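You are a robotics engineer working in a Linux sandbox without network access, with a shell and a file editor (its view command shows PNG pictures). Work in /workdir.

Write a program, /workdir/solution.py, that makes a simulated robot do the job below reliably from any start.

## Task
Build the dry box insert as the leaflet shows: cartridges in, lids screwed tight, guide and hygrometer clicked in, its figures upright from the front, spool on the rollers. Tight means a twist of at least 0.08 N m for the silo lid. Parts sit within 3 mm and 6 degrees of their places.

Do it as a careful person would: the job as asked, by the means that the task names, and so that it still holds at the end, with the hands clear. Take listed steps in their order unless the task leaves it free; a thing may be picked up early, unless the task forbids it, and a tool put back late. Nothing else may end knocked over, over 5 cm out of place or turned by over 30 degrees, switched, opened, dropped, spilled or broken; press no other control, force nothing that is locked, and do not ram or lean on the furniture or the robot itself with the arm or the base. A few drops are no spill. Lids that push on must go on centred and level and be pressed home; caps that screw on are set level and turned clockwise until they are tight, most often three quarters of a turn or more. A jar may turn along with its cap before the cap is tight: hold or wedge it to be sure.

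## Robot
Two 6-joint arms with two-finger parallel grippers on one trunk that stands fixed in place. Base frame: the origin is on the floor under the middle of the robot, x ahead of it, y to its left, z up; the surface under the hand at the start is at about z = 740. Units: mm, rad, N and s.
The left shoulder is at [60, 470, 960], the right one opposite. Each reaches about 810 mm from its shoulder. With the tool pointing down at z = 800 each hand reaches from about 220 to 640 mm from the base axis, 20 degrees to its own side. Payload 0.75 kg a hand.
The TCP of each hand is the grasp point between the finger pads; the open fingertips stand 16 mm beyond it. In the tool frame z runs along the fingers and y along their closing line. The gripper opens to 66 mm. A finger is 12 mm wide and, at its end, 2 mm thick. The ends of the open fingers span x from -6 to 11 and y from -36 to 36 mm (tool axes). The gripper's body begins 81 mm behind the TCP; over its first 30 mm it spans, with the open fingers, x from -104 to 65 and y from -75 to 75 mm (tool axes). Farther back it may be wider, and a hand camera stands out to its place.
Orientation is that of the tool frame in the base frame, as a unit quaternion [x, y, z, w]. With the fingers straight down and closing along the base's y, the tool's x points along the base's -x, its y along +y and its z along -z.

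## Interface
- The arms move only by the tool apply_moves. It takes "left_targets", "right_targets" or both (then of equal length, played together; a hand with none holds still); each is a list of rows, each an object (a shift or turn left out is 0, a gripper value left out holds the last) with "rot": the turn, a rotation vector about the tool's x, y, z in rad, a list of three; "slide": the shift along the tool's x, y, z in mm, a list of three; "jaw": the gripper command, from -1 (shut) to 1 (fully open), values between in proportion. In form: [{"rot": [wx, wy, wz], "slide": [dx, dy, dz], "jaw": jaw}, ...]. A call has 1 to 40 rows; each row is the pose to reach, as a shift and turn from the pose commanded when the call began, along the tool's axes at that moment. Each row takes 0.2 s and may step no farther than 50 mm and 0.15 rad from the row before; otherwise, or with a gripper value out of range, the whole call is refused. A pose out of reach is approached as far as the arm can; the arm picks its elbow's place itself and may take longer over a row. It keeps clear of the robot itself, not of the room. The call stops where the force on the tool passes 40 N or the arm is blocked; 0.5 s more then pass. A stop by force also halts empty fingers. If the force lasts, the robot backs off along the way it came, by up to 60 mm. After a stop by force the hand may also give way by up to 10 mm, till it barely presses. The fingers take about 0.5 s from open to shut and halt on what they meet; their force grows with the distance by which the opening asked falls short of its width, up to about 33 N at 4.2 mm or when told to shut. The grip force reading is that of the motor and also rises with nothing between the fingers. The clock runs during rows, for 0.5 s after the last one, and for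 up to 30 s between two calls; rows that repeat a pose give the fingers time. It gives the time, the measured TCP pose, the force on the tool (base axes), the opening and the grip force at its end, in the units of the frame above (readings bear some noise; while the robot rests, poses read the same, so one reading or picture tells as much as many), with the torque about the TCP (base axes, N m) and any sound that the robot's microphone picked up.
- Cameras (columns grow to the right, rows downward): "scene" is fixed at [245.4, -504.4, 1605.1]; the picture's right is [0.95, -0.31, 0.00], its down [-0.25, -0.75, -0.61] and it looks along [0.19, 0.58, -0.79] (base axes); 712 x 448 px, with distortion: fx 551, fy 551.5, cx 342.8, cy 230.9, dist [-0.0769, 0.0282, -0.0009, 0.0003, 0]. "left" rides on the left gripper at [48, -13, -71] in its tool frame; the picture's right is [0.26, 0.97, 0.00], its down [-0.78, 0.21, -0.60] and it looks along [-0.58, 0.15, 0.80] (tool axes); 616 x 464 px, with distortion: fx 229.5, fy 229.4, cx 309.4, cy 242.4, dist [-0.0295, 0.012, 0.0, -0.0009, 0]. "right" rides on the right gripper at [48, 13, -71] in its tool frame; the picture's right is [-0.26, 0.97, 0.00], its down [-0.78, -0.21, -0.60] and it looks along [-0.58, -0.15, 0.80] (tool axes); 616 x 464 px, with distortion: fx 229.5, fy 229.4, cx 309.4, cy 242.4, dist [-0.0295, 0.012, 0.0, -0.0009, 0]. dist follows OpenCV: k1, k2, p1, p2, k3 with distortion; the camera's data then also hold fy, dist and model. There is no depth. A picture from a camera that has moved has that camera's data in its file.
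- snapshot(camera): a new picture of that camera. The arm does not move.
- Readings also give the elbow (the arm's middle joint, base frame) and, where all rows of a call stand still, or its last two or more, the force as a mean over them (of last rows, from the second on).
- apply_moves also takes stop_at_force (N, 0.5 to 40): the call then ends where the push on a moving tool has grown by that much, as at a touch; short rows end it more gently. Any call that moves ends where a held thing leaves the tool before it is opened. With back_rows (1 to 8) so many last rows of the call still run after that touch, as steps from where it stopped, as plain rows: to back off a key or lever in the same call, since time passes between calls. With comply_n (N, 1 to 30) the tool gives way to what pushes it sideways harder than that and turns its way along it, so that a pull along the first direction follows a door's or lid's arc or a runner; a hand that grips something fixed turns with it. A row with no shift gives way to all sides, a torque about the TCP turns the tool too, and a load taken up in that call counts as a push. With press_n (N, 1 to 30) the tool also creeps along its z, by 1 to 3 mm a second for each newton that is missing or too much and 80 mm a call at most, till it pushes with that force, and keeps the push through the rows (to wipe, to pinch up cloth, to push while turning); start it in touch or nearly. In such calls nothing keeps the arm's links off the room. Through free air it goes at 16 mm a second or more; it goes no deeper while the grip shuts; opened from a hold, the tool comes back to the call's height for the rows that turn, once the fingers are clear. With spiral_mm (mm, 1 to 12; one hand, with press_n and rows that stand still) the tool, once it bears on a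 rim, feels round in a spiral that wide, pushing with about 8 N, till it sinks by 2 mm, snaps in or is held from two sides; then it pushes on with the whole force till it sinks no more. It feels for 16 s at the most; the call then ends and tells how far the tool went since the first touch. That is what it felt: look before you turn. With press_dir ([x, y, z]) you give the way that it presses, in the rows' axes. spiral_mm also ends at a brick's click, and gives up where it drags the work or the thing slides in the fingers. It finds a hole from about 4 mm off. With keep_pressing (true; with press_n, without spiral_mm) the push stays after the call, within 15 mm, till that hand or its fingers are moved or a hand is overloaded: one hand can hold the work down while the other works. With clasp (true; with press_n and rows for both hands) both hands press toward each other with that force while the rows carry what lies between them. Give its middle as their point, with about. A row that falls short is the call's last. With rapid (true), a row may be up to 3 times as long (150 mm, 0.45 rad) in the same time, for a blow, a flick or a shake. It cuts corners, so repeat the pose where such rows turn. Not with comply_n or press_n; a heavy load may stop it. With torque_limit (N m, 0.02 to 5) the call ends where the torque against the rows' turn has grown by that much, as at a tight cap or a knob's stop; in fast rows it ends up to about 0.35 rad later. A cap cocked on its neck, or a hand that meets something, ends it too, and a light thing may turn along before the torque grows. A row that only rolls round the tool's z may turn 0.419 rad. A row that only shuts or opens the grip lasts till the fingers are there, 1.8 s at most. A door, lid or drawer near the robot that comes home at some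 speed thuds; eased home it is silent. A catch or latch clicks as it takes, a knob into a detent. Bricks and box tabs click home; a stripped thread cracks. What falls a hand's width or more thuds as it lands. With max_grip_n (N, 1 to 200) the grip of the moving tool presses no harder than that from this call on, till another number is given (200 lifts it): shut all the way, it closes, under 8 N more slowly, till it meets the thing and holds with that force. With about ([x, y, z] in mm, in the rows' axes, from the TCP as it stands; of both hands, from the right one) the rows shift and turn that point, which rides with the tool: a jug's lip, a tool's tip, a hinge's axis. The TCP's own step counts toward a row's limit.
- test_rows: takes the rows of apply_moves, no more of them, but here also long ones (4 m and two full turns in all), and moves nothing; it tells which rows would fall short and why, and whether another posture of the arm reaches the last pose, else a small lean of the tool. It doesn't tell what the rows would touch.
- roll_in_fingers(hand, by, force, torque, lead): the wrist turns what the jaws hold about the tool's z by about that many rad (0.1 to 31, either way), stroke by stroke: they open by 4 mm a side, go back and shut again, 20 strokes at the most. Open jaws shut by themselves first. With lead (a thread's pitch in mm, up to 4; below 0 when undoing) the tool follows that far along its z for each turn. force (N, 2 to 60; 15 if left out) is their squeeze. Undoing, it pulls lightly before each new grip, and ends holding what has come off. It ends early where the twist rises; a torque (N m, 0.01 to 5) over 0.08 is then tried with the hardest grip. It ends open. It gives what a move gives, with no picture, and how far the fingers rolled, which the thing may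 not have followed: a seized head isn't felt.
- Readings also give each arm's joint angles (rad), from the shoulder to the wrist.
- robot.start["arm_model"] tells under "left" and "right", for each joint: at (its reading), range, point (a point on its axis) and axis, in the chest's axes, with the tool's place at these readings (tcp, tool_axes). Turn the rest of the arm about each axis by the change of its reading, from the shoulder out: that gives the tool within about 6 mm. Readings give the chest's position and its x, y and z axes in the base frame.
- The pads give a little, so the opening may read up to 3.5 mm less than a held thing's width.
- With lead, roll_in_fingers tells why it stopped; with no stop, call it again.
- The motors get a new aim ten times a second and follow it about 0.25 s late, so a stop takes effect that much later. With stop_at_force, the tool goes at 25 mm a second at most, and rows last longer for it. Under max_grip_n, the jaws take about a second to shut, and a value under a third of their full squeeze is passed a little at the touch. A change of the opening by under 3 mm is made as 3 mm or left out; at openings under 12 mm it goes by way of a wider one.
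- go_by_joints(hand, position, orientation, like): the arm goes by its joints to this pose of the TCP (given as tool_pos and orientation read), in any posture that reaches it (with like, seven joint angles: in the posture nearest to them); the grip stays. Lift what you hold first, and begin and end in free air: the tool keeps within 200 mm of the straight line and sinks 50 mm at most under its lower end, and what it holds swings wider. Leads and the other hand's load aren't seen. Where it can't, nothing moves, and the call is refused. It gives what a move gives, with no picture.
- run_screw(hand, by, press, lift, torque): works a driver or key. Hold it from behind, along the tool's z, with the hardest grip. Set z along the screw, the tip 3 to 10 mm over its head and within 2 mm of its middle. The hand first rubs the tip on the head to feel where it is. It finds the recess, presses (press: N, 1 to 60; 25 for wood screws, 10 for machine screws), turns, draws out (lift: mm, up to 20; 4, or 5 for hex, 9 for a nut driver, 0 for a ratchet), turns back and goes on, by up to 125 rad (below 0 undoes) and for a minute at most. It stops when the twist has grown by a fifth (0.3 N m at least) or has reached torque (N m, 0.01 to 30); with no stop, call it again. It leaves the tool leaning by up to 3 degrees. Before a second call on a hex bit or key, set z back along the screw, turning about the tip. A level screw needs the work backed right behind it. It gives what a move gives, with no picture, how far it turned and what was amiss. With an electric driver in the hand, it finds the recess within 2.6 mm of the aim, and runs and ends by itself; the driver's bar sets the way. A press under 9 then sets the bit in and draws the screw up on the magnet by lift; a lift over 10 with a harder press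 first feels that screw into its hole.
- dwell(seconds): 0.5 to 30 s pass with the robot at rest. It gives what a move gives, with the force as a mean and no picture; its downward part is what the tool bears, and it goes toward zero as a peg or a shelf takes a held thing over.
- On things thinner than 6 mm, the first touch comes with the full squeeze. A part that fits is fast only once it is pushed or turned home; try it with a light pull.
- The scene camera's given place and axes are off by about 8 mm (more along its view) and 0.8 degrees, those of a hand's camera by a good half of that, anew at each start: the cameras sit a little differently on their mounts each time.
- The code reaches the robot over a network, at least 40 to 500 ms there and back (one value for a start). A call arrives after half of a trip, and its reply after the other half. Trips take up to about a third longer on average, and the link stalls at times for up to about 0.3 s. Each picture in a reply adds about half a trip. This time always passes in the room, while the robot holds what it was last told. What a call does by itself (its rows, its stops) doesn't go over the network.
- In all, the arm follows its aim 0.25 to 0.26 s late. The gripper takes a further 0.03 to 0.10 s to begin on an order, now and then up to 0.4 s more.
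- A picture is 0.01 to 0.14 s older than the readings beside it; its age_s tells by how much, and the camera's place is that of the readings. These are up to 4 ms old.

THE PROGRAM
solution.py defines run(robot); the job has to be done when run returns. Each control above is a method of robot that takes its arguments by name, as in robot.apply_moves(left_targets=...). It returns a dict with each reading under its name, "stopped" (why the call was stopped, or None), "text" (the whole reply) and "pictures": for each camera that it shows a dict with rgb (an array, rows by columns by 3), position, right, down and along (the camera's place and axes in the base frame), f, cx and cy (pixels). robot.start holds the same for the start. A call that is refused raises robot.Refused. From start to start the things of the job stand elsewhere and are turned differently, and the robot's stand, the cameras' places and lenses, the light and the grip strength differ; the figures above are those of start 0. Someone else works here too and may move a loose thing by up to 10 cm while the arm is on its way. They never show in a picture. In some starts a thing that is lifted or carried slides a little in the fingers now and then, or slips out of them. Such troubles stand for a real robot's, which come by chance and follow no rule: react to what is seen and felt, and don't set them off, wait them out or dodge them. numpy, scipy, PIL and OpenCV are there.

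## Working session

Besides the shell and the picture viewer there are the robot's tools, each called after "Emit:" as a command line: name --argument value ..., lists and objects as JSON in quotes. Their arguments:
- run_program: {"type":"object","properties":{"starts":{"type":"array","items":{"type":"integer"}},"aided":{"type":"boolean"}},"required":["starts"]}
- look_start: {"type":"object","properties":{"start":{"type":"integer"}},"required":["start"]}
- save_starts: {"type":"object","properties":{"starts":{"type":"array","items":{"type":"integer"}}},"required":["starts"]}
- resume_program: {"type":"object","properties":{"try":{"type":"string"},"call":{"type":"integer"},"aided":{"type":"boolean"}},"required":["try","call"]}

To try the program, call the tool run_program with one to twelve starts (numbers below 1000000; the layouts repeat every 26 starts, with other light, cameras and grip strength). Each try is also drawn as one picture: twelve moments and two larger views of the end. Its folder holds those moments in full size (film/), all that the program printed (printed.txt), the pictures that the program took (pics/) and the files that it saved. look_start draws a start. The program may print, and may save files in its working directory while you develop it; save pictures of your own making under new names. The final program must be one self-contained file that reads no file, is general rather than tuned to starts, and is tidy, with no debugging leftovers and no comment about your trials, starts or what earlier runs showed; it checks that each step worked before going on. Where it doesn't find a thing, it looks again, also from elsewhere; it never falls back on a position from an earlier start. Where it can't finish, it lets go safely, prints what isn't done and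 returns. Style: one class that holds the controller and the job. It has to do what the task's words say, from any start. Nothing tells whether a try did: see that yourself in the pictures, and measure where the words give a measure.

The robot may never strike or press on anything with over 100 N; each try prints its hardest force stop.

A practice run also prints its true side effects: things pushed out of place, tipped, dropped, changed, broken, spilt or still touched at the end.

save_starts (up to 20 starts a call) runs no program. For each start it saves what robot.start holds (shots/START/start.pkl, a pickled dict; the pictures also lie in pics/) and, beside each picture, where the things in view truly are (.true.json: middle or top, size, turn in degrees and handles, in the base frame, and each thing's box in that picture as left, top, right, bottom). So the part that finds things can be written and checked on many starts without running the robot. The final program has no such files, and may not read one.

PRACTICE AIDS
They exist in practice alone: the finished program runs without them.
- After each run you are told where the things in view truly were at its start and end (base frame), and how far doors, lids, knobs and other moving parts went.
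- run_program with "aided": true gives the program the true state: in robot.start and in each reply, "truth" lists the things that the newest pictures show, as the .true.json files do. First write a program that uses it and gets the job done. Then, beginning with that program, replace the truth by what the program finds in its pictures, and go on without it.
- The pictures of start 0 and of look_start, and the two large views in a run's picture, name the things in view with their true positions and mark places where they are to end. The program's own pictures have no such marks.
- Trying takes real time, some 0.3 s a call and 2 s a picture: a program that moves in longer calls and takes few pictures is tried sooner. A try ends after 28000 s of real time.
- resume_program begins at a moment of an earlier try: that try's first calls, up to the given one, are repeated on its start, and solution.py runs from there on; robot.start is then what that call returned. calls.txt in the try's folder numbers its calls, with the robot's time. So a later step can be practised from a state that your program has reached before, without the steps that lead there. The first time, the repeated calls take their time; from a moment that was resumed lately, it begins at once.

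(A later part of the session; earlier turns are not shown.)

```bash
cd /workdir && cat src/d_parts.py src/e_arm.py src/f_plan.py
```

```text
# ---------------------------------------------------------------- the parts, in mm
# The chassis has its origin on the table between the silos, the guide's socket toward -x and its
# front toward -y. Round parts have their axis along z.

SILO_X, SILO_TOP, PLATE_TOP = 99.0, 44.0, 4.0
LEAD = 3.0 / (2 * np.pi)
RING_Y, RING_TOP, DISPLAY = -68.0, 12.0, 20.0
SOCKET_X, SOCKET_TOP = -146.0, 17.0
POCKET_X, POCKET_TOP = 40.0, 27.1
REST_X = -58.0
# The corners of a finger in the tool's axes, with y counted from its gripping face, and the point that grips.
FINGER = np.array([(-0.94, -0.58, 16), (8.44, -0.48, 16), (8.44, 1.63, 16), (-21, 4.89, -40), (15.95, 16.37, -20),
                   (19, 3, -20), (-27, 7, -60), (-20, 45, -60), (30, 7, -50), (27, 45, -45), (21, 22, -22)])
PAD, LID_PAD = np.array([[3.0, 0.0, 8.0], [0.9, 0.0, 8.0]])


def chassis_shape():
    edges, tubes = [], []
    blocks = [block((-157, 120), (-42, 42), (0, PLATE_TOP)), block((-28, 28), (-94, 0), (0, PLATE_TOP))]
    straights = [((-149, 41.9), (112, 41.9), EY, 70), ((-149, -41.9), (-58, -41.9), -EY, 26),
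                 ((58, -41.9), (112, -41.9), -EY, 16), ((-160, -31), (-160, 31), -EX, 20),
                 ((123, -31), (123, 31), EX, 20), ((-28, -48), (-28, -87), -EX, 12),
                 ((28, -48), (28, -87), EX, 12), ((-19, -96), (19, -96), -EY, 12)]
    corners = [(112.2, 31.1, 10.8, 0), (-149.2, 31.1, 10.8, 90), (-149.2, -31.1, 10.8, 180),
               (112.2, -31.1, 10.8, 270), (-19.3, -87.3, 8.7, 180), (19.3, -87.3, 8.7, 270)]
    for z, up, outline, crease in ((4.3, 1, BLUISH, LIGHT), (0, -1, -LIGHT, NONE)):
        edges += [line((*a, z), (*b, z), n, EZ * up, out, outline, crease) for a, b, out, n in straights]
        edges += [arc((x, y, z), r, 5, up, 1, outline, crease, (a, a + 90)) for x, y, r, a in corners]
    for side in (-1, 1):
        rim = (side * SILO_X, 0, 43.8)
        edges += [arc(rim, 15.35, 48, 1, -1, LIGHT, LIGHT), arc(rim, 18.5, 48, 1, 1, PALE, LIGHT)]
        tubes.append((side * SILO_X, 0, 15.35, 19.5, 0, 43.8))
        for end in (-1, 1):
            walls = [((-16, 16), (38.9, 41), (12, 1)), ((-16, -13.7), (29.2, 38.9), (1, 3)),
                     ((13.7, 16), (29.2, 38.9), (1, 3))]
            for xs, ys, counts in walls:
                xs, ys = np.add(xs, side * POCKET_X), sorted(np.multiply(ys, end))
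                edges.append(oblong(*xs, *ys, POCKET_TOP, counts, 1, LIGHT, LIGHT))
                blocks.append(block(xs, ys, (0, POCKET_TOP)))
        blocks += [block((SOCKET_X + side * 6.3, SOCKET_X + side * 9.4), (-13.4, 13.4), (0, 15.4)),
                   block((SOCKET_X - 9.4, SOCKET_X + 9.4), (side * 10.3, side * 13.4), (0, 15.4))]
    edges += [arc((0, RING_Y, RING_TOP), 22.24, 60, 1, -1, LIGHT, LIGHT),
              arc((0, RING_Y, RING_TOP), 24.44, 60, 1, 1, LIGHT, LIGHT),
              oblong(SOCKET_X - 9.4, SOCKET_X + 9.4, -13.4, 13.4, SOCKET_TOP, (7, 10), 1, LIGHT, LIGHT),
              oblong(SOCKET_X - 6.3, SOCKET_X + 6.3, -10.3, 10.3, 15.4, (6, 9), -1, LIGHT, LIGHT)]
    tubes.append((0, RING_Y, 22.2, 24.4, 0, RING_TOP))
    return shape(edges, tubes, blocks)


def cartridge_shape():
    return shape([arc((0, 0, 54), 14.8, 48, 1, 1, GREY), arc((0, 0, 50), 14.6, 48, -1, 1, -ORANGE),
                  arc((0, 0, 4.5), 14.3, 48, -1, 1, ORANGE)],
                 [(0, 0, 0, 13.8, 0, 50), (0, 0, 0, 14.7, 50, 54)], sides=[(0, 0, 14.55, 6, 44, 14, ORANGE)])


def lid_shape():
    return shape([arc((0, 0, 27.2), 22.55, 72, 1, 1, BLUE, LIGHT / 2), arc((0, 0, 1), 22.8, 72, -1, 1, BLUE)],
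                 [(0, 0, 0, 22.4, 1, 27.2)], sides=[(0, 0, 23.1, 2, 25, 12, BLUE)])


def hygrometer_shape():
    return shape([arc((0, 0, 19.6), 19.5, 60, 1, 1, -LIGHT), arc((0, 0, 0.7), 20.1, 60, -1, 1, -LIGHT),
                  oblong(-15.1, 15.1, -9.15, 9.15, DISPLAY, (20, 12), 1, LIGHT, LIGHT)],
                 [(0, 0, 0, 19.8, 0, 19)], sides=[(0, 0, 20.15, 1, 19, 10, -LIGHT)])


def roller_shape():
    edges, tubes, sides = [], [(0, 0, 0, 11, -35.8, 35.8)], [(0, 0, 11.15, -24.5, 24.5, 24, PALE)]
    for end in (-1, 1):
        edges += [arc((0, 0, end * 27.9), 15.1, 48, end, 1, PALE), arc((0, 0, end * 25.5), 15.1, 48, -end, 1, PALE),
                  arc((0, 0, end * 36), 8.1, 24, end, 1, -LIGHT, -LIGHT), arc((0, 0, end * 36), 10.8, 36, end, 1, LIGHT)]
        flange = sorted((end * 25.5, end * 27.9))
        tubes.append((0, 0, 0, 15.1, *flange))
        sides.append((0, 0, 15.1, *flange, 2, PALE))
    return shape(edges, tubes, sides=sides)


def spool_shape():
    edges, tubes = [], [(0, 0, 26, 59.3, -22.15, 22.15)]
    for end in (-1, 1):
        edges += [arc((0, 0, end * 22.15), 70.1, 120, end, 1, -LIGHT), arc((0, 0, end * 19.2), 70.1, 120, -end, 1, -LIGHT),
                  arc((0, 0, end * 22.3), 47.6, 72, end, 1, LIGHT, LIGHT),
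                  arc((0, 0, end * 22.3), 33.75, 60, end, -1, LIGHT, LIGHT),
                  arc((0, 0, end * 18.7), 60.3, 90, end, 1, PURPLE, PURPLE)]
        tubes.append((0, 0, 26, 70.1, *sorted((end * 19.2, end * 22.15))))
    return shape(edges, tubes, sides=[(0, 0, 60.3, -19.2, 19.2, 12, PURPLE)])


def guide_shape(foot=22.0):
    """The guide, as it shows from this height up."""
    edges, corners = [], [block((-5.94, 5.94), (-9.75, 9.75), (0,))]
    for side in (-1, 1):
        face = pose((side * 5.94, 0, 72.25), [[0, 0, side], [side, 0, 0], [0, 1, 0]])
        edges += [turned(arc((0, 0, 0), 9.75, 16, 1, 1, GREEN, NONE, (0, 180)), face),
                  turned(arc((0, -0.5, 0.6), 5, 18, 1, 1, ORANGE / 2, ORANGE / 2), face)]
        edges += [line((side * 5.94, y * 9.75, foot), (side * 5.94, y * 9.75, 72.25), int(36 - foot / 2),
                       side * EX, y * EY, GREEN) for y in (-1, 1)]
        if not foot:
            edges.append(line((side * 5.94, -9.75, 0), (side * 5.94, 9.75, 0), 20, side * EX, -EZ, GREEN))
    for angle in np.radians(np.arange(0, 181, 20)):
        before, out, after = (rot(EX * (angle + step)) @ EY for step in (-0.175, 0, 0.175))
        ends = [72.25 * EZ + 9.75 * out + x * EX for x in (-5.94, 5.94)]
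        edges.append(line(*ends, 6, before, after, GREEN))
        corners.append(ends)
    return shape(edges, blocks=[np.vstack(corners)])


def rest_shape():
    """The holder in which the rollers and the guide are handed out, with the guide toward -x."""
    top = oblong(-80, 80, -40, 40, 4, (40, 20), 1, -LIGHT)
    cradles = [block((x - 16, x + 16), (side * 29, side * 36), (0, 21)) for x in (-5, 50) for side in (-1, 1)]
    return shape([top, turned(top, pose(4 * EZ, rot(np.pi * EX)))],
                 blocks=[block((REST_X - 10, REST_X + 10), (-14, 14), (0, 16)), *cradles])


def fingers_shape(opening):
    """Both fingers, in the tool's axes."""
    edges, blocks = [], []
    for side in (-1, 1):
        p = (FINGER + (0, opening / 2, 0)) * (1, side, 1)
        for a, b, count, faces in ((p[0], p[3], 40, (-side * EY, -EX)), (p[0], p[1], 8, (-side * EY, EZ)),
                                   (p[2], 0.2 * p[2] + 0.8 * p[4], 32, (EX, side * EY + EZ))):
            along = unit(b - a)
            edges.append(line(a, b, count, *[unit(n - along * (along @ n)) for n in faces], -LIGHT, -LIGHT))
        blocks.append(p)
    return shape(edges), shape([np.zeros((0, 15))], blocks=blocks)


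def hand_points(opening):
    """Points on the outside of the gripper, in the tool's axes."""
    slices = [(16, -1, 8.5, 2), (4, -5, 12, 7), (-8, -9, 15, 12), (-20, -13, 20, 20), (-33, -18, 24, 33),
              (-45, -22, 28, 43), (-62, -27, 30, 43)]
    finger = np.vstack([block((x0, (x0 + x1) / 2, x1), (0, y / 2, y), (z,)) for z, x0, x1, y in slices])
    finger = finger + (0, opening / 2, 0)
    return np.vstack([finger, finger * (1, -1, 1), block((-30, 0, 30), np.linspace(-75, 75, 7), (-81, -111)),
                      block(np.linspace(-104, 65, 8), (-35, 0, 35), (-81, -115, -150)),
                      block((-35, 0, 35), (-35, 0, 35), (-190, -230))])


SHAPES = {"chassis": chassis_shape, "roller": roller_shape, "cartridge": cartridge_shape, "lid": lid_shape,
          "hygrometer": hygrometer_shape, "guide": guide_shape, "held guide": lambda: guide_shape(0.0),
          "spool": spool_shape, "rest": rest_shape}


# ---------------------------------------------------------------- the arms

TABLE = 740.0
HANDS = ("left", "right")
JOINTS = [0, 1, 3, 4, 5, 6]
DOWN = np.diag([-1.0, 1.0, -1.0])
# Weight and friction make a joint rest off its aim: reading minus aim after moving up (first row) or down.
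# The shoulder's figures hold with the wrist 500 mm out, and grow in proportion.
LAG = np.array([[-2.6, 6.0, 1.5, -3.0, -3.8, -3.0], [4.0, 35.0, 13.0, 3.0, 2.5, 4.0]]) / 1000
STIFFNESS = np.array([270.0, 270, 250, 120, 145, 100])
REACH = 592.0
JOINT_MARGINS = np.array([0.1, 0.015, 0.1, 1.0, 0.12, 0.2])
# What the readings don't tell of an arm: offsets of its joints, a shift of its base, a step at its tool.
ARM_DOUBT = np.array([0.02, 0.012, 0.012, 0.06, 0.02, 0.04, 1.5, 1.5, 3, 0.8, 0.8, 0.8, 0.004, 0.004, 0.004])


def pointing(yaw, pitch=0.0, lean=0.0):
    """Tool axes with the fingers down and the camera looking toward yaw; then the fingers are
    tipped that way by pitch, and to the left of it by lean."""
    return rot(EZ * yaw) @ rot(-EY * pitch) @ rot(EX * lean) @ DOWN


def make_arm(model, chest):
    left, _, right = np.linalg.svd(np.array(model["tool_axes"], float).T)
    return SimpleNamespace(at=np.array(model["at"])[JOINTS], limits=np.array(model["range"])[JOINTS].T,
                           points=carry(chest, np.array(model["point"])[JOINTS]),
                           axes=unit(np.array(model["axis"])[JOINTS]) @ chest[:3, :3].T,
                           tool=chest @ pose(model["tcp"], left @ right))


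def forward(arm, joints):
    """The tool's pose at these joint angles, and how it moves (shift, turn) with each of them."""
    turn, shift, points, axes = np.eye(3), np.zeros(3), [], []
    for point, axis, angle in zip(arm.points, arm.axes, joints - arm.at):
        points.append(turn @ point + shift)
        axes.append(turn @ axis)
        turn = turn @ rot(axis * angle)
        shift = points[-1] - turn @ point
    tool = pose(shift, turn) @ arm.tool
    return tool, np.hstack([np.cross(axes, tool[:3, 3] - points), axes]).T


def angle_about(axis, a, b):
    return np.arctan2(np.linalg.det([axis, a, b]), a @ b - (a @ axis) * (b @ axis))


def wrist_reach(arm, tool):
    """From the shoulder to the wrist, with the tool at this pose."""
    return tool[..., :3, 3] - np.linalg.norm(arm.tool[:3, 3] - arm.points[4]) * tool[..., :3, 2] - arm.points[1]


def backward(arm, tool):
    """Joint angles that bring the tool to a pose, or as near as the arm's length allows,
    with the elbow up and the wrist bent down, or up if the fingers are near level."""
    upper, fore = arm.points[2] - arm.points[1], arm.points[4] - arm.points[2]
    a, b = np.linalg.norm(upper), np.linalg.norm(fore)
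    reach = wrist_reach(arm, tool)
    bend = np.arccos(np.clip((reach @ reach - a * a - b * b) / (2 * a * b), -1, 0.98))
    turns = [angle_about(arm.axes[0], upper + fore, reach), 0, bend - angle_about(arm.axes[2], upper, fore)]
    swung = rot(arm.axes[0] * turns[0])
    turns[1] = angle_about(arm.axes[1], upper + rot(arm.axes[2] * turns[2]) @ fore, swung.T @ reach)
    rest = (swung @ rot(arm.axes[1] * turns[1]) @ rot(arm.axes[2] * turns[2])).T @ tool[:3, :3] @ arm.tool[:3, :3].T
    twist_axis, pitch_axis, roll_axis = arm.axes[3:]
    pitch = np.arccos(np.clip(unit(fore) @ rest @ arm.tool[:3, 2], -1, 1))
    tip = (pitch if tool[2, 2] < -0.3 else -pitch) - angle_about(pitch_axis, fore, arm.tool[:3, 2])
    tipped = rot(pitch_axis * tip)
    twist = angle_about(twist_axis, tipped @ roll_axis, rest @ roll_axis)
    roll = angle_about(roll_axis, pitch_axis, (rot(twist_axis * twist) @ tipped).T @ rest @ pitch_axis)
    return wrap(arm.at + (*turns, twist, tip, roll))


def lag_scale(arm, tool):
    out = np.linalg.norm((wrist_reach(arm, tool) + 50 * tool[:3, 2])[:2])
    return np.array([1, out / 500, 1, 1, 1, 1])


def true_tool(arm, joints, errors):
    return pose(errors[6:9]) @ forward(arm, joints + errors[:6])[0] @ nudge(errors[9:])


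def joints_for(arm, tool, errors):
    plain = pose(-errors[6:9]) @ tool @ inverse(nudge(errors[9:]))
    return backward(arm, plain @ inverse(forward(arm, backward(arm, plain))[0]) @ plain) - errors[:6]


# ---------------------------------------------------------------- where the chassis can stand

def plate_gaps(u, v):
    """How far points, given in the chassis' axes, lie outside its plate."""
    gaps = []
    for middle_u, middle_v, half_u, half_v in ((-18.5, 0, 141.5, 42), (0, -48, 28, 48)):
        du, dv = np.abs(u - middle_u) - half_u, np.abs(v - middle_v) - half_v
        gaps.append(np.hypot(np.maximum(du, 0), np.maximum(dv, 0)) + np.minimum(np.maximum(du, dv), 0))
    return np.minimum(*gaps)


def chassis_gaps(stands, discs):
    """For rows of x, y and yaw: how far the chassis' plate keeps from discs (x, y, radius) and
    from the ends of the room that it has on the table."""
    x, y, yaw = stands.T
    cos, sin = np.cos(yaw), np.sin(yaw)
    corners = np.array([x + u * cos - v * sin
                        for u, v in ((-158, -40), (-158, 40), (121, -40), (121, 40), (-26, -94), (26, -94))])
    gaps = [corners.min(0) - 195, 720 - corners.max(0)]
    for cx, cy, radius in discs:
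        gaps.append(plate_gaps((cx - x) * cos + (cy - y) * sin, (cy - y) * cos - (cx - x) * sin) - radius)
    return np.min(gaps, 0)


def stand_poses(stands):
    places = np.tile(np.eye(4), (len(stands), 1, 1))
    places[:, :3, :3] = Rotation.from_rotvec(stands[:, 2:] * EZ).as_matrix()
    places[:, :3, 3] = np.c_[stands[:, :2], np.full(len(stands), TABLE)]
    return places


def spare_reach(arm, tools):
    """How much of the arm's length is left at these tool poses; low down, the shoulder's range makes it less.
    The wrist has to keep off the robot's stand, and the fingers must not point back at the shoulder."""
    reach = wrist_reach(arm, tools)
    wrist = reach + arm.points[1]
    outward = (unit(reach[..., :2]) * tools[..., :2, 2]).sum(-1)
    return np.min([np.minimum(REACH, 630 + 0.7 * reach[..., 2]) - np.linalg.norm(reach, axis=-1), 200 * (outward + 0.12),
                   np.maximum(wrist[..., 0] - 290, wrist[..., 2] - 910)], 0)


def cheapest_way(start, toll, price):
    """The way of the chassis over a grid of x, y and yaw to the stand with the least price plus
    cost of getting there. toll and price are functions of rows of stands."""
    steps = np.array([15.0, 15.0, np.radians(10)])
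    lows, highs = np.minimum((230, -300), start[:2]), np.maximum((640, 260), start[:2])
    before, after = (np.ceil(np.abs(end - start[:2]) / steps[:2]).astype(int) for end in (lows, highs))
    size = (*(before + after + 1), 36)
    cells = np.indices(size).reshape(3, -1).T
    stands = start + (cells - (*before, 0)) * steps
    tolls, links = toll(stands), []
    for move in np.indices((3, 3, 3)).reshape(3, -1).T[14:] - 1:
        other = cells + move
        inside = np.flatnonzero(((other >= 0) & (other < size))[:, :2].all(1))
        other = np.ravel_multi_index(other[inside].T, size, mode="wrap")
        links.append((np.linalg.norm(move * (15, 15, 20)) * (tolls[inside] + tolls[other]) / 2, inside, other))
    lengths, inside, other = (np.concatenate(part) for part in zip(*links))
    costs, came_from = dijkstra(coo_matrix((lengths, (inside, other)), (len(cells),) * 2), directed=False,
                                indices=np.ravel_multi_index((*before, 0), size), return_predecessors=True)
    way = [int(np.argmin(costs + 200 * (costs > 0) + price(stands)))]
    while came_from[way[-1]] >= 0:
        way.append(came_from[way[-1]])
    way = stands[way[::-1]]
    way[:, 2] = np.unwrap(way[:, 2])
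    way[1:-1] = (way[:-2] + 2 * way[1:-1] + way[2:]) / 4
    return way
```

```bash
cd /workdir && cat src/g_kinds.py src/h_paint.py src/m_control.py
```

```text
# ---------------------------------------------------------------- what goes where
# For each kind of part, in the leaflet's order: the hand that fits it, its seats in the chassis, the heights
# above a seat at which it first meets the chassis and at which it rests until it is made fast, its width in
# the grip, how far the fingers open for it, its radius on the table, its weight (N), how it stands on the
# table, how much higher in its holder, how many turns of it are worth trying in a picture, and how far its
# height and tilt may differ.

AXLE = np.array([[0.0, 1, 0], [0, 0, 1], [1, 0, 0]])
KINDS = {
    "roller": SimpleNamespace(hand="left", seats=[pose((x, 0, 22), AXLE) for x in (POCKET_X, -POCKET_X)],
                              mouth=16, unfast=0, width=22.3, wide=36, radius=38, weight=0.3,
                              stance=pose((0, 0, 15), AXLE), perch=4.5, turns=12, play=(2.0, 0.05)),
    "cartridge": SimpleNamespace(hand="right", seats=[pose((x, 0, 5)) for x in (-SILO_X, SILO_X)],
                                 mouth=40, unfast=0, width=28.7, wide=52, radius=15, weight=0.3,
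                                 stance=pose(), perch=0, turns=1, play=(1.5, 0.006)),
    "lid": SimpleNamespace(hand="right", seats=[pose((x, 0, 36)) for x in (-SILO_X, SILO_X)],
                           mouth=22, unfast=4.5, width=46.5, wide=66, radius=24, weight=0.2,
                           stance=pose(), perch=0, turns=1, play=(1.5, 0.006)),
    "hygrometer": SimpleNamespace(hand="right", seats=[pose((0, RING_Y, 5))],
                                  mouth=8, unfast=1, width=40, wide=62, radius=21, weight=0.2,
                                  stance=pose(), perch=0, turns=6, play=(1.5, 0.006)),
    "guide": SimpleNamespace(hand="left", seats=[pose((SOCKET_X, 0, 5))],
                             mouth=12, unfast=3, width=19.5, wide=40, radius=12, weight=0.2,
                             stance=pose(), perch=4, turns=9, play=(1.5, 0.01)),
    "spool": SimpleNamespace(hand="left", seats=[pose((0, 0, 92), AXLE)],
                             mouth=8, unfast=0, width=42, wide=66, radius=72, weight=2.8,
                             stance=pose((0, 0, 70), AXLE), perch=5, turns=12, play=(2.0, 0.01)),
}
TIGHT, STROKE, HUB = 0.08, 5.2, 46.0
ALL_ROUND = np.radians(np.arange(0, 360, 15))
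GRIP_HEIGHTS = {"cartridge": 50.0, "lid": 18.0, "hygrometer": 18.0, "guide": 58.0}


def standing(kind, place):
    """The pose of a part that stands on the table or in its holder, with the x, y and yaw of this place."""
    yaw = heading(place[:3, 2]) - np.pi / 2 if kind in ("roller", "spool") else heading(place[:3, 0])
    return flat(*place[:2, 3], TABLE + KINDS[kind].perch, yaw) @ KINDS[kind].stance


def leaning(kind, place):
    """The sine of the angle by which a part's axis is off the vertical, or off the level if it is one that lies."""
    return abs(place[2, 2]) if kind in ("roller", "spool") else np.hypot(*place[:2, 2])


def doubt_at(place, shift, height, tilt, turn):
    """The covariance of a step of a part, in its own axes, from deviations in the base's axes."""
    axes = np.kron(np.eye(2), place[:3, :3])
    return axes.T @ np.diag([shift, shift, height, tilt, tilt, turn]) ** 2 @ axes


def align(kind, place, goal):
    """Of the poses in which a part is as good as at its goal, the one that is turned the least from place."""
    axis = goal[:3, 2]
    if kind == "hygrometer":
        return goal
    if kind == "guide":
        return goal if place[:3, 0] @ goal[:3, 0] > 0 else goal @ flat(0, 0, 0, np.pi)
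    if kind in ("roller", "spool") and place[:3, 2] @ axis < 0:
        axis = -axis
    return pose(goal[:3, 3], between(place[:3, 2], axis) @ place[:3, :3])


def grasps_from_above(point, yaws, pitches=(0, 10, 20, 30, 40), leans=(0,), pad=PAD):
    return [(pose(point, pointing(yaw, pitch, lean)) @ pose(-pad), 12 * pitch + 3 * (pitch > 0) + 10 * abs(lean))
            for yaw in yaws for pitch in np.radians(pitches) for lean in np.radians(leans)]


def grasps(kind, place):
    """Tool poses that grip a part at this place, each with a cost."""
    centre, both_ways = place[:3, 3], np.array([0, np.pi])
    if kind == "spool":
        return [(pose(centre + HUB * EZ - 4 * level(yaw), pointing(yaw + skew, np.pi / 2) @ rot(EZ * roll))
                 @ pose((-PAD[0], 0, 0)), 60 * abs(skew)) for yaw in heading(place[:3, 2]) + both_ways
                for skew in np.radians([0, -8, 8, -16, 16]) for roll in (-np.pi / 2, np.pi / 2)]
    if kind == "roller":
        return [(tool, cost + 0.2 * abs(shift)) for shift in (0, -11, 11) for tool, cost in grasps_from_above(
            carry(place, shift * EZ), heading(place[:3, 2]) + both_ways, (0, 15), (0, -10, 10, -20, 20))]
    point = carry(place, EZ * GRIP_HEIGHTS[kind])
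    if kind == "guide":
        return grasps_from_above(point, heading(place[:3, 0]) + both_ways, (0, -10, 10, 20, 30))
    return grasps_from_above(point, ALL_ROUND, (0, 10, 20, 30, 40, 45, 50), pad=LID_PAD if kind == "lid" else PAD)


def squared(kind, held):
    """How a part lies in the tool's axes once the fingers have shut on it and set it straight between them."""
    (x, y, z), axis = held[:3, 3], held[:3, 2]
    return pose((x, np.sign(y) * HUB * (kind == "spool"), z), between(axis, unit(axis * (1, 0, 1))) @ held[:3, :3])


def landings(kind, held, goal):
    """Tool poses that bring a part, held like this, to its goal."""
    places = [tool @ held for tool, _ in grasps(kind, goal)]
    aligned = [align(kind, place, goal) for place in places]
    misfits = [apart(a, b) for a, b in zip(places, aligned)]
    return [place @ inverse(held) for place, misfit in zip(aligned, misfits) if misfit < min(misfits) + 4]


# ---------------------------------------------------------------- colours
# Each kind's range of brightness, of red over green and of blue over green, as logarithms relative
# to the table's own; and the height and the size of the patch that shows it.

PAINTS = {
    "chassis": ((-1.2, -0.25, 0.11), (0.1, 0.1, 0.36), 6, None),
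    "roller": ((-0.35, -0.25, 0.09), (1.0, 0.1, 0.36), 22, 9),
    "cartridge": ((-1.6, 0.2, -3.0), (0.2, 1.5, -0.3), 25, 9),
    "lid": ((-1.5, -1.5, 0.5), (0.2, -0.2, 2.0), 18, 12),
    "hygrometer": ((-9.0, -0.3, -0.3), (-1.0, 0.3, 0.3), 12, 13),
    "guide": ((-2.3, -3.0, -0.7), (0.0, -0.4, 0.05), 48, 9),
    "spool": ((-9.0, -0.2, -0.3), (-0.6, 1.0, 2.0), 75, 40),
}
LOOKOUTS = ((400, 250), (570, 250), (480, 70), (480, 430), (300, 100), (660, 80))
CELL = 4.0
CELLS = np.moveaxis(np.mgrid[200:790:CELL, -620:620:CELL], 0, -1)


def from_above(view, camera, height):
    """The logarithm of the picture on the cells of a level plane, and which cells show."""
    points = carry(inverse(camera), np.dstack([CELLS, np.full(CELLS.shape[:2], TABLE + height)]))
    pixels = project(view, points)
    shows = (pixels > 0).all(-1) & (pixels < view["image"].shape[1::-1]).all(-1) & (points[..., 2] > 10)
    for form, place, _ in view["cover"]:
        back = inverse(place)
        shows[shows] = ~hidden(form, back[:3, 3], carry(back, points[shows]), 3.0)
    return np.log(sample(view["image"], pixels) + 8), shows


def paint_map(view, camera, kind):
    """On the cells: 1 where the kind's colour shows, -1 where another does, 0 where nothing shows."""
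    low, high, height, _ = PAINTS[kind]
    colour, shows = from_above(view, camera, height)
    if shows.any():
        colour = colour - np.median(colour[shows], 0)
    tint = np.dstack([colour.mean(-1), colour[..., 0] - colour[..., 1], colour[..., 2] - colour[..., 1]])
    return (shows * np.where(((tint > low) & (tint < high)).all(-1), 1, -1)).astype(np.float32)


def patches(view, camera, kind):
    """The middles of the largest patches of a kind's colour."""
    paint, size = np.maximum(paint_map(view, camera, kind), 0), PAINTS[kind][3] / CELL
    dense = cv2.GaussianBlur(paint, (0, 0), size) - cv2.GaussianBlur(paint, (0, 0), 3 * size)
    peaks = (dense > 0.15) & (dense >= cv2.dilate(dense, np.ones((9, 9))))
    labels, middles = cv2.connectedComponents((dense > 0.1).astype(np.uint8))[1], []
    for peak in np.argwhere(peaks)[np.argsort(-dense[peaks])[:10]]:
        cells, middle = CELLS[labels == labels[tuple(peak)]], CELLS[tuple(peak)]
        for _ in range(3):
            middle = cells[np.linalg.norm(cells - middle, axis=1) < 1.3 * max(KINDS[kind].radius, 20)].mean(0)
        if np.linalg.norm(camera[:3, 3] - (*middle, TABLE)) < 490 and all(np.hypot(*(middle - one)) > 8 for one in middles):
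            middles.append(middle)
    return middles


def chassis_guesses(view, camera):
    """The places at which the chassis' plate covers the most of its colour, the likeliest first."""
    paint = paint_map(view, camera, "chassis")
    around = np.mgrid[-200:201:CELL, -200:201:CELL].reshape(2, -1).T
    found = []
    for yaw in np.radians(np.arange(0, 360, 6)):
        edge = plate_gaps(*(around @ rot(EZ * yaw)[:2, :2]).T)
        stencil = ((edge < 0) - 0.7 * (edge > 10) * (edge < 30)).astype(np.float32).reshape(101, 101)
        score = cv2.filter2D(paint, -1, stencil, borderType=cv2.BORDER_CONSTANT)
        found.append((score.max(), *CELLS.reshape(-1, 2)[score.argmax()], yaw))
    found = np.array(found)
    peaks = found[(found[:, 0] >= np.roll(found[:, 0], 1)) & (found[:, 0] > np.roll(found[:, 0], -1))]
    return [flat(x, y, TABLE, yaw) for _, x, y, yaw in peaks[np.argsort(-peaks[:, 0])[:3]]]


def figures_up(view, place):
    """The hygrometer's place, turned so that the large figures of its display lie toward its y."""
    band = np.array([(x, y, DISPLAY) for x in (-11, -9.5, -8, -6.5, 6.5, 8, 9.5, 11) for y in (3, 4, 5, 6)])
    upper, lower = (sample(view["image"], project(view, carry(place, band * (1, side, 1)))).mean() for side in (1, -1))
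    return place if upper < lower else place @ flat(0, 0, 0, np.pi)


# ---------------------------------------------------------------- the controller and the job

class Builder:
    def __init__(self, robot):
        # Where the chassis was last stood, the part of the step in hand, and whether that has taken hold of the chassis.
        self.robot, self.stood, self.part, self.joined = robot, None, None, False
        start = robot.start
        chest = pose(start["chest position"], np.array(start["chest axes"]).T)
        self.arms = {hand: make_arm(start["arm_model"][hand], chest) for hand in HANDS}
        self.note(start)
        for number, (hand, arm) in enumerate(self.arms.items()):
            arm.aim, arm.lag, arm.way, arm.strain = arm.joints.copy(), LAG.copy(), np.zeros(6), np.zeros(6)
            arm.lost, arm.load, arm.held, arm.weight, arm.jaw = True, None, None, 0.0, 1.0
            arm.slot = slice(15 * number, 15 * number + 15)
            arm.mount = inverse(forward(arm, arm.joints)[0]) @ make_view(start["pictures"][hand])["given"]
            arm.looked = arm.joints.copy()
        # One Kalman filter holds the errors of both arms and the chassis' x, y and yaw.
        self.state = np.zeros(33)
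        self.spread = np.diag(np.r_[ARM_DOUBT, ARM_DOUBT, 1, 1, 1] ** 2)
        self.forms = {kind: make() for kind, make in SHAPES.items()}
        self.body = SimpleNamespace(kind="chassis", place=np.eye(4), state="seated", seat=np.eye(4))
        self.things, self.holders = [self.body], []
        self.steps, self.setbacks = [(kind, seat) for kind, spec in KINDS.items() for seat in spec.seats], 0

    # ------------------------------------------------------------ moving

    def note(self, reply):
        self.reply = reply
        self.joined = self.joined or "snap" in (reply.get("heard") or "")
        for hand, arm in self.arms.items():
            joints = np.array(reply[hand + "_joint angles"])[JOINTS]
            tool, rates = forward(arm, joints)
            miss = reply[hand + "_tool_pos"] - tool[:3, 3]
            arm.joints = joints + rates[:3].T @ np.linalg.solve(rates[:3] @ rates[:3].T + 1e4 * np.eye(3), miss)
            arm.opening = reply[hand + "_opening"]

    def tool(self, hand):
        arm = self.arms[hand]
        return true_tool(arm, arm.joints, self.state[arm.slot])

    def joints(self, hand, tool):
        arm = self.arms[hand]
        return joints_for(arm, tool, self.state[arm.slot])

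    def send(self, hand, aims, **options):
        """Gives the joints these aims, one a row. Tells why the robot stopped, if it did."""
        arm = self.arms[hand]
        poses = [forward(arm, arm.aim)[0]]
        for aim in aims:
            step = gap(poses[-1], forward(arm, aim)[0])
            count = int(max(np.linalg.norm(step[:3]) / 48, np.linalg.norm(step[3:]) / 0.14)) + 1
            poses += [poses[-1] @ nudge(step * k / count) for k in range(1, count + 1)]
        for first in range(0, len(poses) - 1, 40):
            steps = [gap(poses[first], one) for one in poses[first + 1:first + 41]]
            rows = [{"slide": step[:3].tolist(), "rot": step[3:].tolist(), "jaw": arm.jaw} for step in steps]
            self.note(self.robot.apply_moves(**{hand + "_targets": rows}, **options))
            if self.reply["stopped"]:
                break
        arm.aim = aims[-1]
        if self.reply["stopped"] or "press_n" in options or "out of reach" in self.reply["text"]:
            self.lose_aim(hand)
        if arm.load and arm.jaw == -1 and arm.opening < KINDS[arm.load.kind].width - 8:
            raise RuntimeError(f"the {arm.load.kind} has slipped out of the fingers")
        return self.reply["stopped"]

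    def lose_aim(self, hand):
        """The robot has shifted the commanded pose by itself: the next free move will tell where to."""
        arm = self.arms[hand]
        arm.aim, arm.strain, arm.lost = arm.joints.copy(), np.zeros(6), True

    @staticmethod
    def lag(arm, tool):
        return (arm.lag.mean(0) + arm.way * (arm.lag[0] - arm.lag[1]) / 2) * lag_scale(arm, tool)

    def follow(self, hand, tools, push=0.0, free=True, **options):
        """Leads the tool through these poses, aiming ahead of each joint by its friction and its load.
        A downward push (N) is built up on the way."""
        arm = self.arms[hand]
        path = [self.joints(hand, tool) for tool in tools]
        before, at, aim, aims = arm.joints, arm.joints, arm.aim - arm.strain, []
        strain = forward(arm, path[-1])[1][2] * (arm.weight - push) / 1000 / STIFFNESS
        for tool, joints, share in zip(tools, path, np.linspace(0, 1, len(path) + 1)[1:]):
            going = np.abs(joints - at) > 0.0007
            arm.way = np.where(going, np.sign(joints - at), arm.way)
            at = np.where(going, joints, at)
            aim = np.where(going, joints - self.lag(arm, tool), aim)
            aims.append(aim + share * strain + (1 - share) * arm.strain)
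        arm.strain = strain
        stopped = self.send(hand, aims + aims[-1:], **options)
        if free and not push and not stopped:
            surprise = np.where(np.abs(at - before) > 0.004, arm.joints - arm.aim + strain - self.lag(arm, tools[-1]), 0)
            if arm.lost:
                arm.aim = arm.aim + surprise
            else:
                arm.lag += np.clip(surprise, -0.01, 0.01) * np.where(arm.way == np.array([[1], [-1]]), 0.15, 0.05)
        return stopped

    def route(self, hand, target, corners=(), speed=1.0):
        """Tool poses along straight lines through the corners to a pose, easing in and out. The tool
        turns about the vertical in the sense that its roll joint allows."""
        arm = self.arms[hand]
        start = self.tool(hand)
        change = self.joints(hand, target) - arm.joints
        spin = sum(forward(arm, arm.joints + share * change)[1][5] @ change for share in (0.1, 0.3, 0.5, 0.7, 0.9)) / 5
        turn = target[:3, :3] @ start[:3, :3].T
        yaw = spin + wrap(np.arctan2(turn[1, 0] - turn[0, 1], turn[0, 0] + turn[1, 1]) - spin)
        tilt = rot_vector(rot(-EZ * yaw) @ turn)
        points = np.array([start[:3, 3], *corners, target[:3, 3]])
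        marks = np.r_[0, np.cumsum(np.linalg.norm(np.diff(points, axis=0), axis=1) + 1e-6)]
        span = max(marks[-1] / 40, np.hypot(yaw, np.linalg.norm(tilt)) / 0.13) / speed
        shares = np.sin(np.linspace(0, np.pi / 2, int(span + 1.5 * np.sqrt(span)) + 2)[1:]) ** 2
        return [pose([np.interp(share * marks[-1], marks, points[:, k]) for k in range(3)],
                     rot(EZ * yaw * share) @ rot(tilt * share) @ start[:3, :3]) for share in shares]

    def move(self, hand, target, corners=(), speed=1.0, **options):
        return self.follow(hand, self.route(hand, target, corners, speed), **options)

    def swing(self, hand, target):
        """Goes to a pose by the joints, as is needed where the wrist has to bend the other way."""
        arm = self.arms[hand]
        arm.way = np.zeros(6)
        goal = self.joints(hand, target) - self.lag(arm, target)
        legs = np.linspace(arm.joints, goal, int(2 * np.abs(goal - arm.joints).max()) + 2)[1:-1]
        for joints in [*legs[np.abs(legs[:, 4]) > 0.25], goal]:
            tool = forward(arm, joints)[0]
            self.note(self.robot.go_by_joints(
                hand=hand, position=tool[:3, 3].tolist(), like=np.insert(joints, 2, 0).tolist(),
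                orientation=Rotation.from_matrix(tool[:3, :3]).as_quat().tolist()))
            arm.aim, arm.strain, arm.lost = joints, np.zeros(6), False

    def grip(self, hand, opening, **options):
        arm = self.arms[hand]
        arm.jaw = float(np.clip(opening / 33 - 1, -1, 1))
        self.send(hand, [arm.aim], **options)
        return arm.opening

    # ------------------------------------------------------------ seeing

    def look(self, hand):
        arm = self.arms[hand]
        view = make_view(self.robot.snapshot(camera=hand)["pictures"][hand])
        view.update(hand=hand, joints=arm.joints, cover=[(fingers_shape(arm.opening)[1], inverse(arm.mount), 1.5)])
        # The step at the tool stands for flex that changes as the arm moves.
        keep = np.ones(33)
        keep[arm.slot][9:] = np.exp(-np.linalg.norm(arm.joints - arm.looked) / 1.5)
        fresh = np.zeros(33)
        fresh[arm.slot] = ARM_DOUBT ** 2
        self.state *= keep
        self.spread = self.spread * np.outer(keep, keep) + np.diag(fresh * (1 - keep ** 2))
        arm.looked = arm.joints
        return view

    def camera(self, view, state=None):
        arm = self.arms[view["hand"]]
        return true_tool(arm, view["joints"], (self.state if state is None else state)[arm.slot]) @ arm.mount

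    def chassis(self, state=None):
        x, y, yaw = (self.state if state is None else state)[30:]
        return flat(x, y, TABLE, yaw)

    def put_chassis(self, place, shift, turn):
        self.state[30:] = *place[:2, 3], heading(place[:3, 0])
        self.spread[30:] = self.spread[:, 30:] = 0
        self.spread[30:, 30:] = np.diag([shift, shift, turn]) ** 2
        self.place_seated()

    def place_seated(self):
        for thing in self.having("seated"):
            thing.place = self.chassis() @ thing.seat

    def having(self, state, kind=None):
        return [one for one in self.things if one.state == state and kind in (None, one.kind)]

    def forget(self, thing):
        self.things = [one for one in self.things if one is not thing]

    def find_mount(self, hand):
        """Finds where the camera sits on the hand from the open fingers in its picture."""
        arm = self.arms[hand]
        view = dict(self.look(hand), cover=[])
        form, given = fingers_shape(arm.opening)[0], inverse(arm.mount)
        fits = []
        for shift in [(0, 0, 0), *(5 * np.eye(3)), *(-5 * np.eye(3))]:
            start = slide_shape(view, form, given @ pose(shift), 30)[0]
            fits.append(fit_shape(view, form, start, [4, 4, 4, 0.008, 0.008, 0.008],
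                                  reaches=(16, 12, 8, 6, 4, 3, 2, 2), prior=given))
        best = max(fits, key=lambda fit: fit["count"])
        if best["share"] > 0.7:
            arm.mount = inverse(best["place"])
        return best["share"] > 0.7

    def cover(self, view, but=None):
        """The things that may hide something in a picture."""
        arm, back = self.arms[view["hand"]], inverse(self.camera(view))
        places = [(one, inverse(arm.mount) @ arm.held if one is arm.load else back @ one.place)
                  for one in self.things if one is not but and (one.state != "held" or one is arm.load)]
        return [(self.forms[one.kind], place, 1.0) for one, place in places]

    def see_chassis(self, view, start=None):
        """Fits the chassis near where it is believed to be and learns from it. Tells whether it was there."""
        def shown(state):
            return inverse(self.camera(view, state)) @ self.chassis(state)

        form, prior, cover = self.forms["chassis"], shown(self.state), self.cover(view, self.body)
        steps = np.diag(np.sqrt(np.diag(self.spread))) / 100
        rates = np.array([gap(prior, shown(self.state + step)) / step.sum() for step in steps]).T
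        doubt = rates @ self.spread @ rates.T + np.diag([0.15, 0.15, 0.2, 0.0015, 0.0015, 0.0007]) ** 2
        fit = fit_shape(view, form, prior if start is None else start, doubt, cover, (4, 3, 2, 2), prior)
        if fit["share"] < 0.7:
            start = slide_shape(view, form, prior, 30, cover)[0]
            other = fit_shape(view, form, start, doubt, cover, (12, 8, 8, 6, 4, 3, 2, 2), prior)
            fit = max(fit, other, key=lambda one: one["count"])
        step = gap(prior, fit["place"])
        if fit["share"] < 0.42 or fit["count"] < 50 or step @ np.linalg.solve(doubt, step) > 80:
            return False
        gain = self.spread @ rates.T @ np.linalg.inv(doubt)
        self.state = self.state + gain @ step
        self.state = self.state + gain @ gap(shown(self.state), fit["place"])
        left = np.linalg.inv(np.linalg.inv(doubt) + fit["info"] / 2)
        self.spread = self.spread - gain @ (doubt - left) @ gain.T
        self.place_seated()
        return True
```

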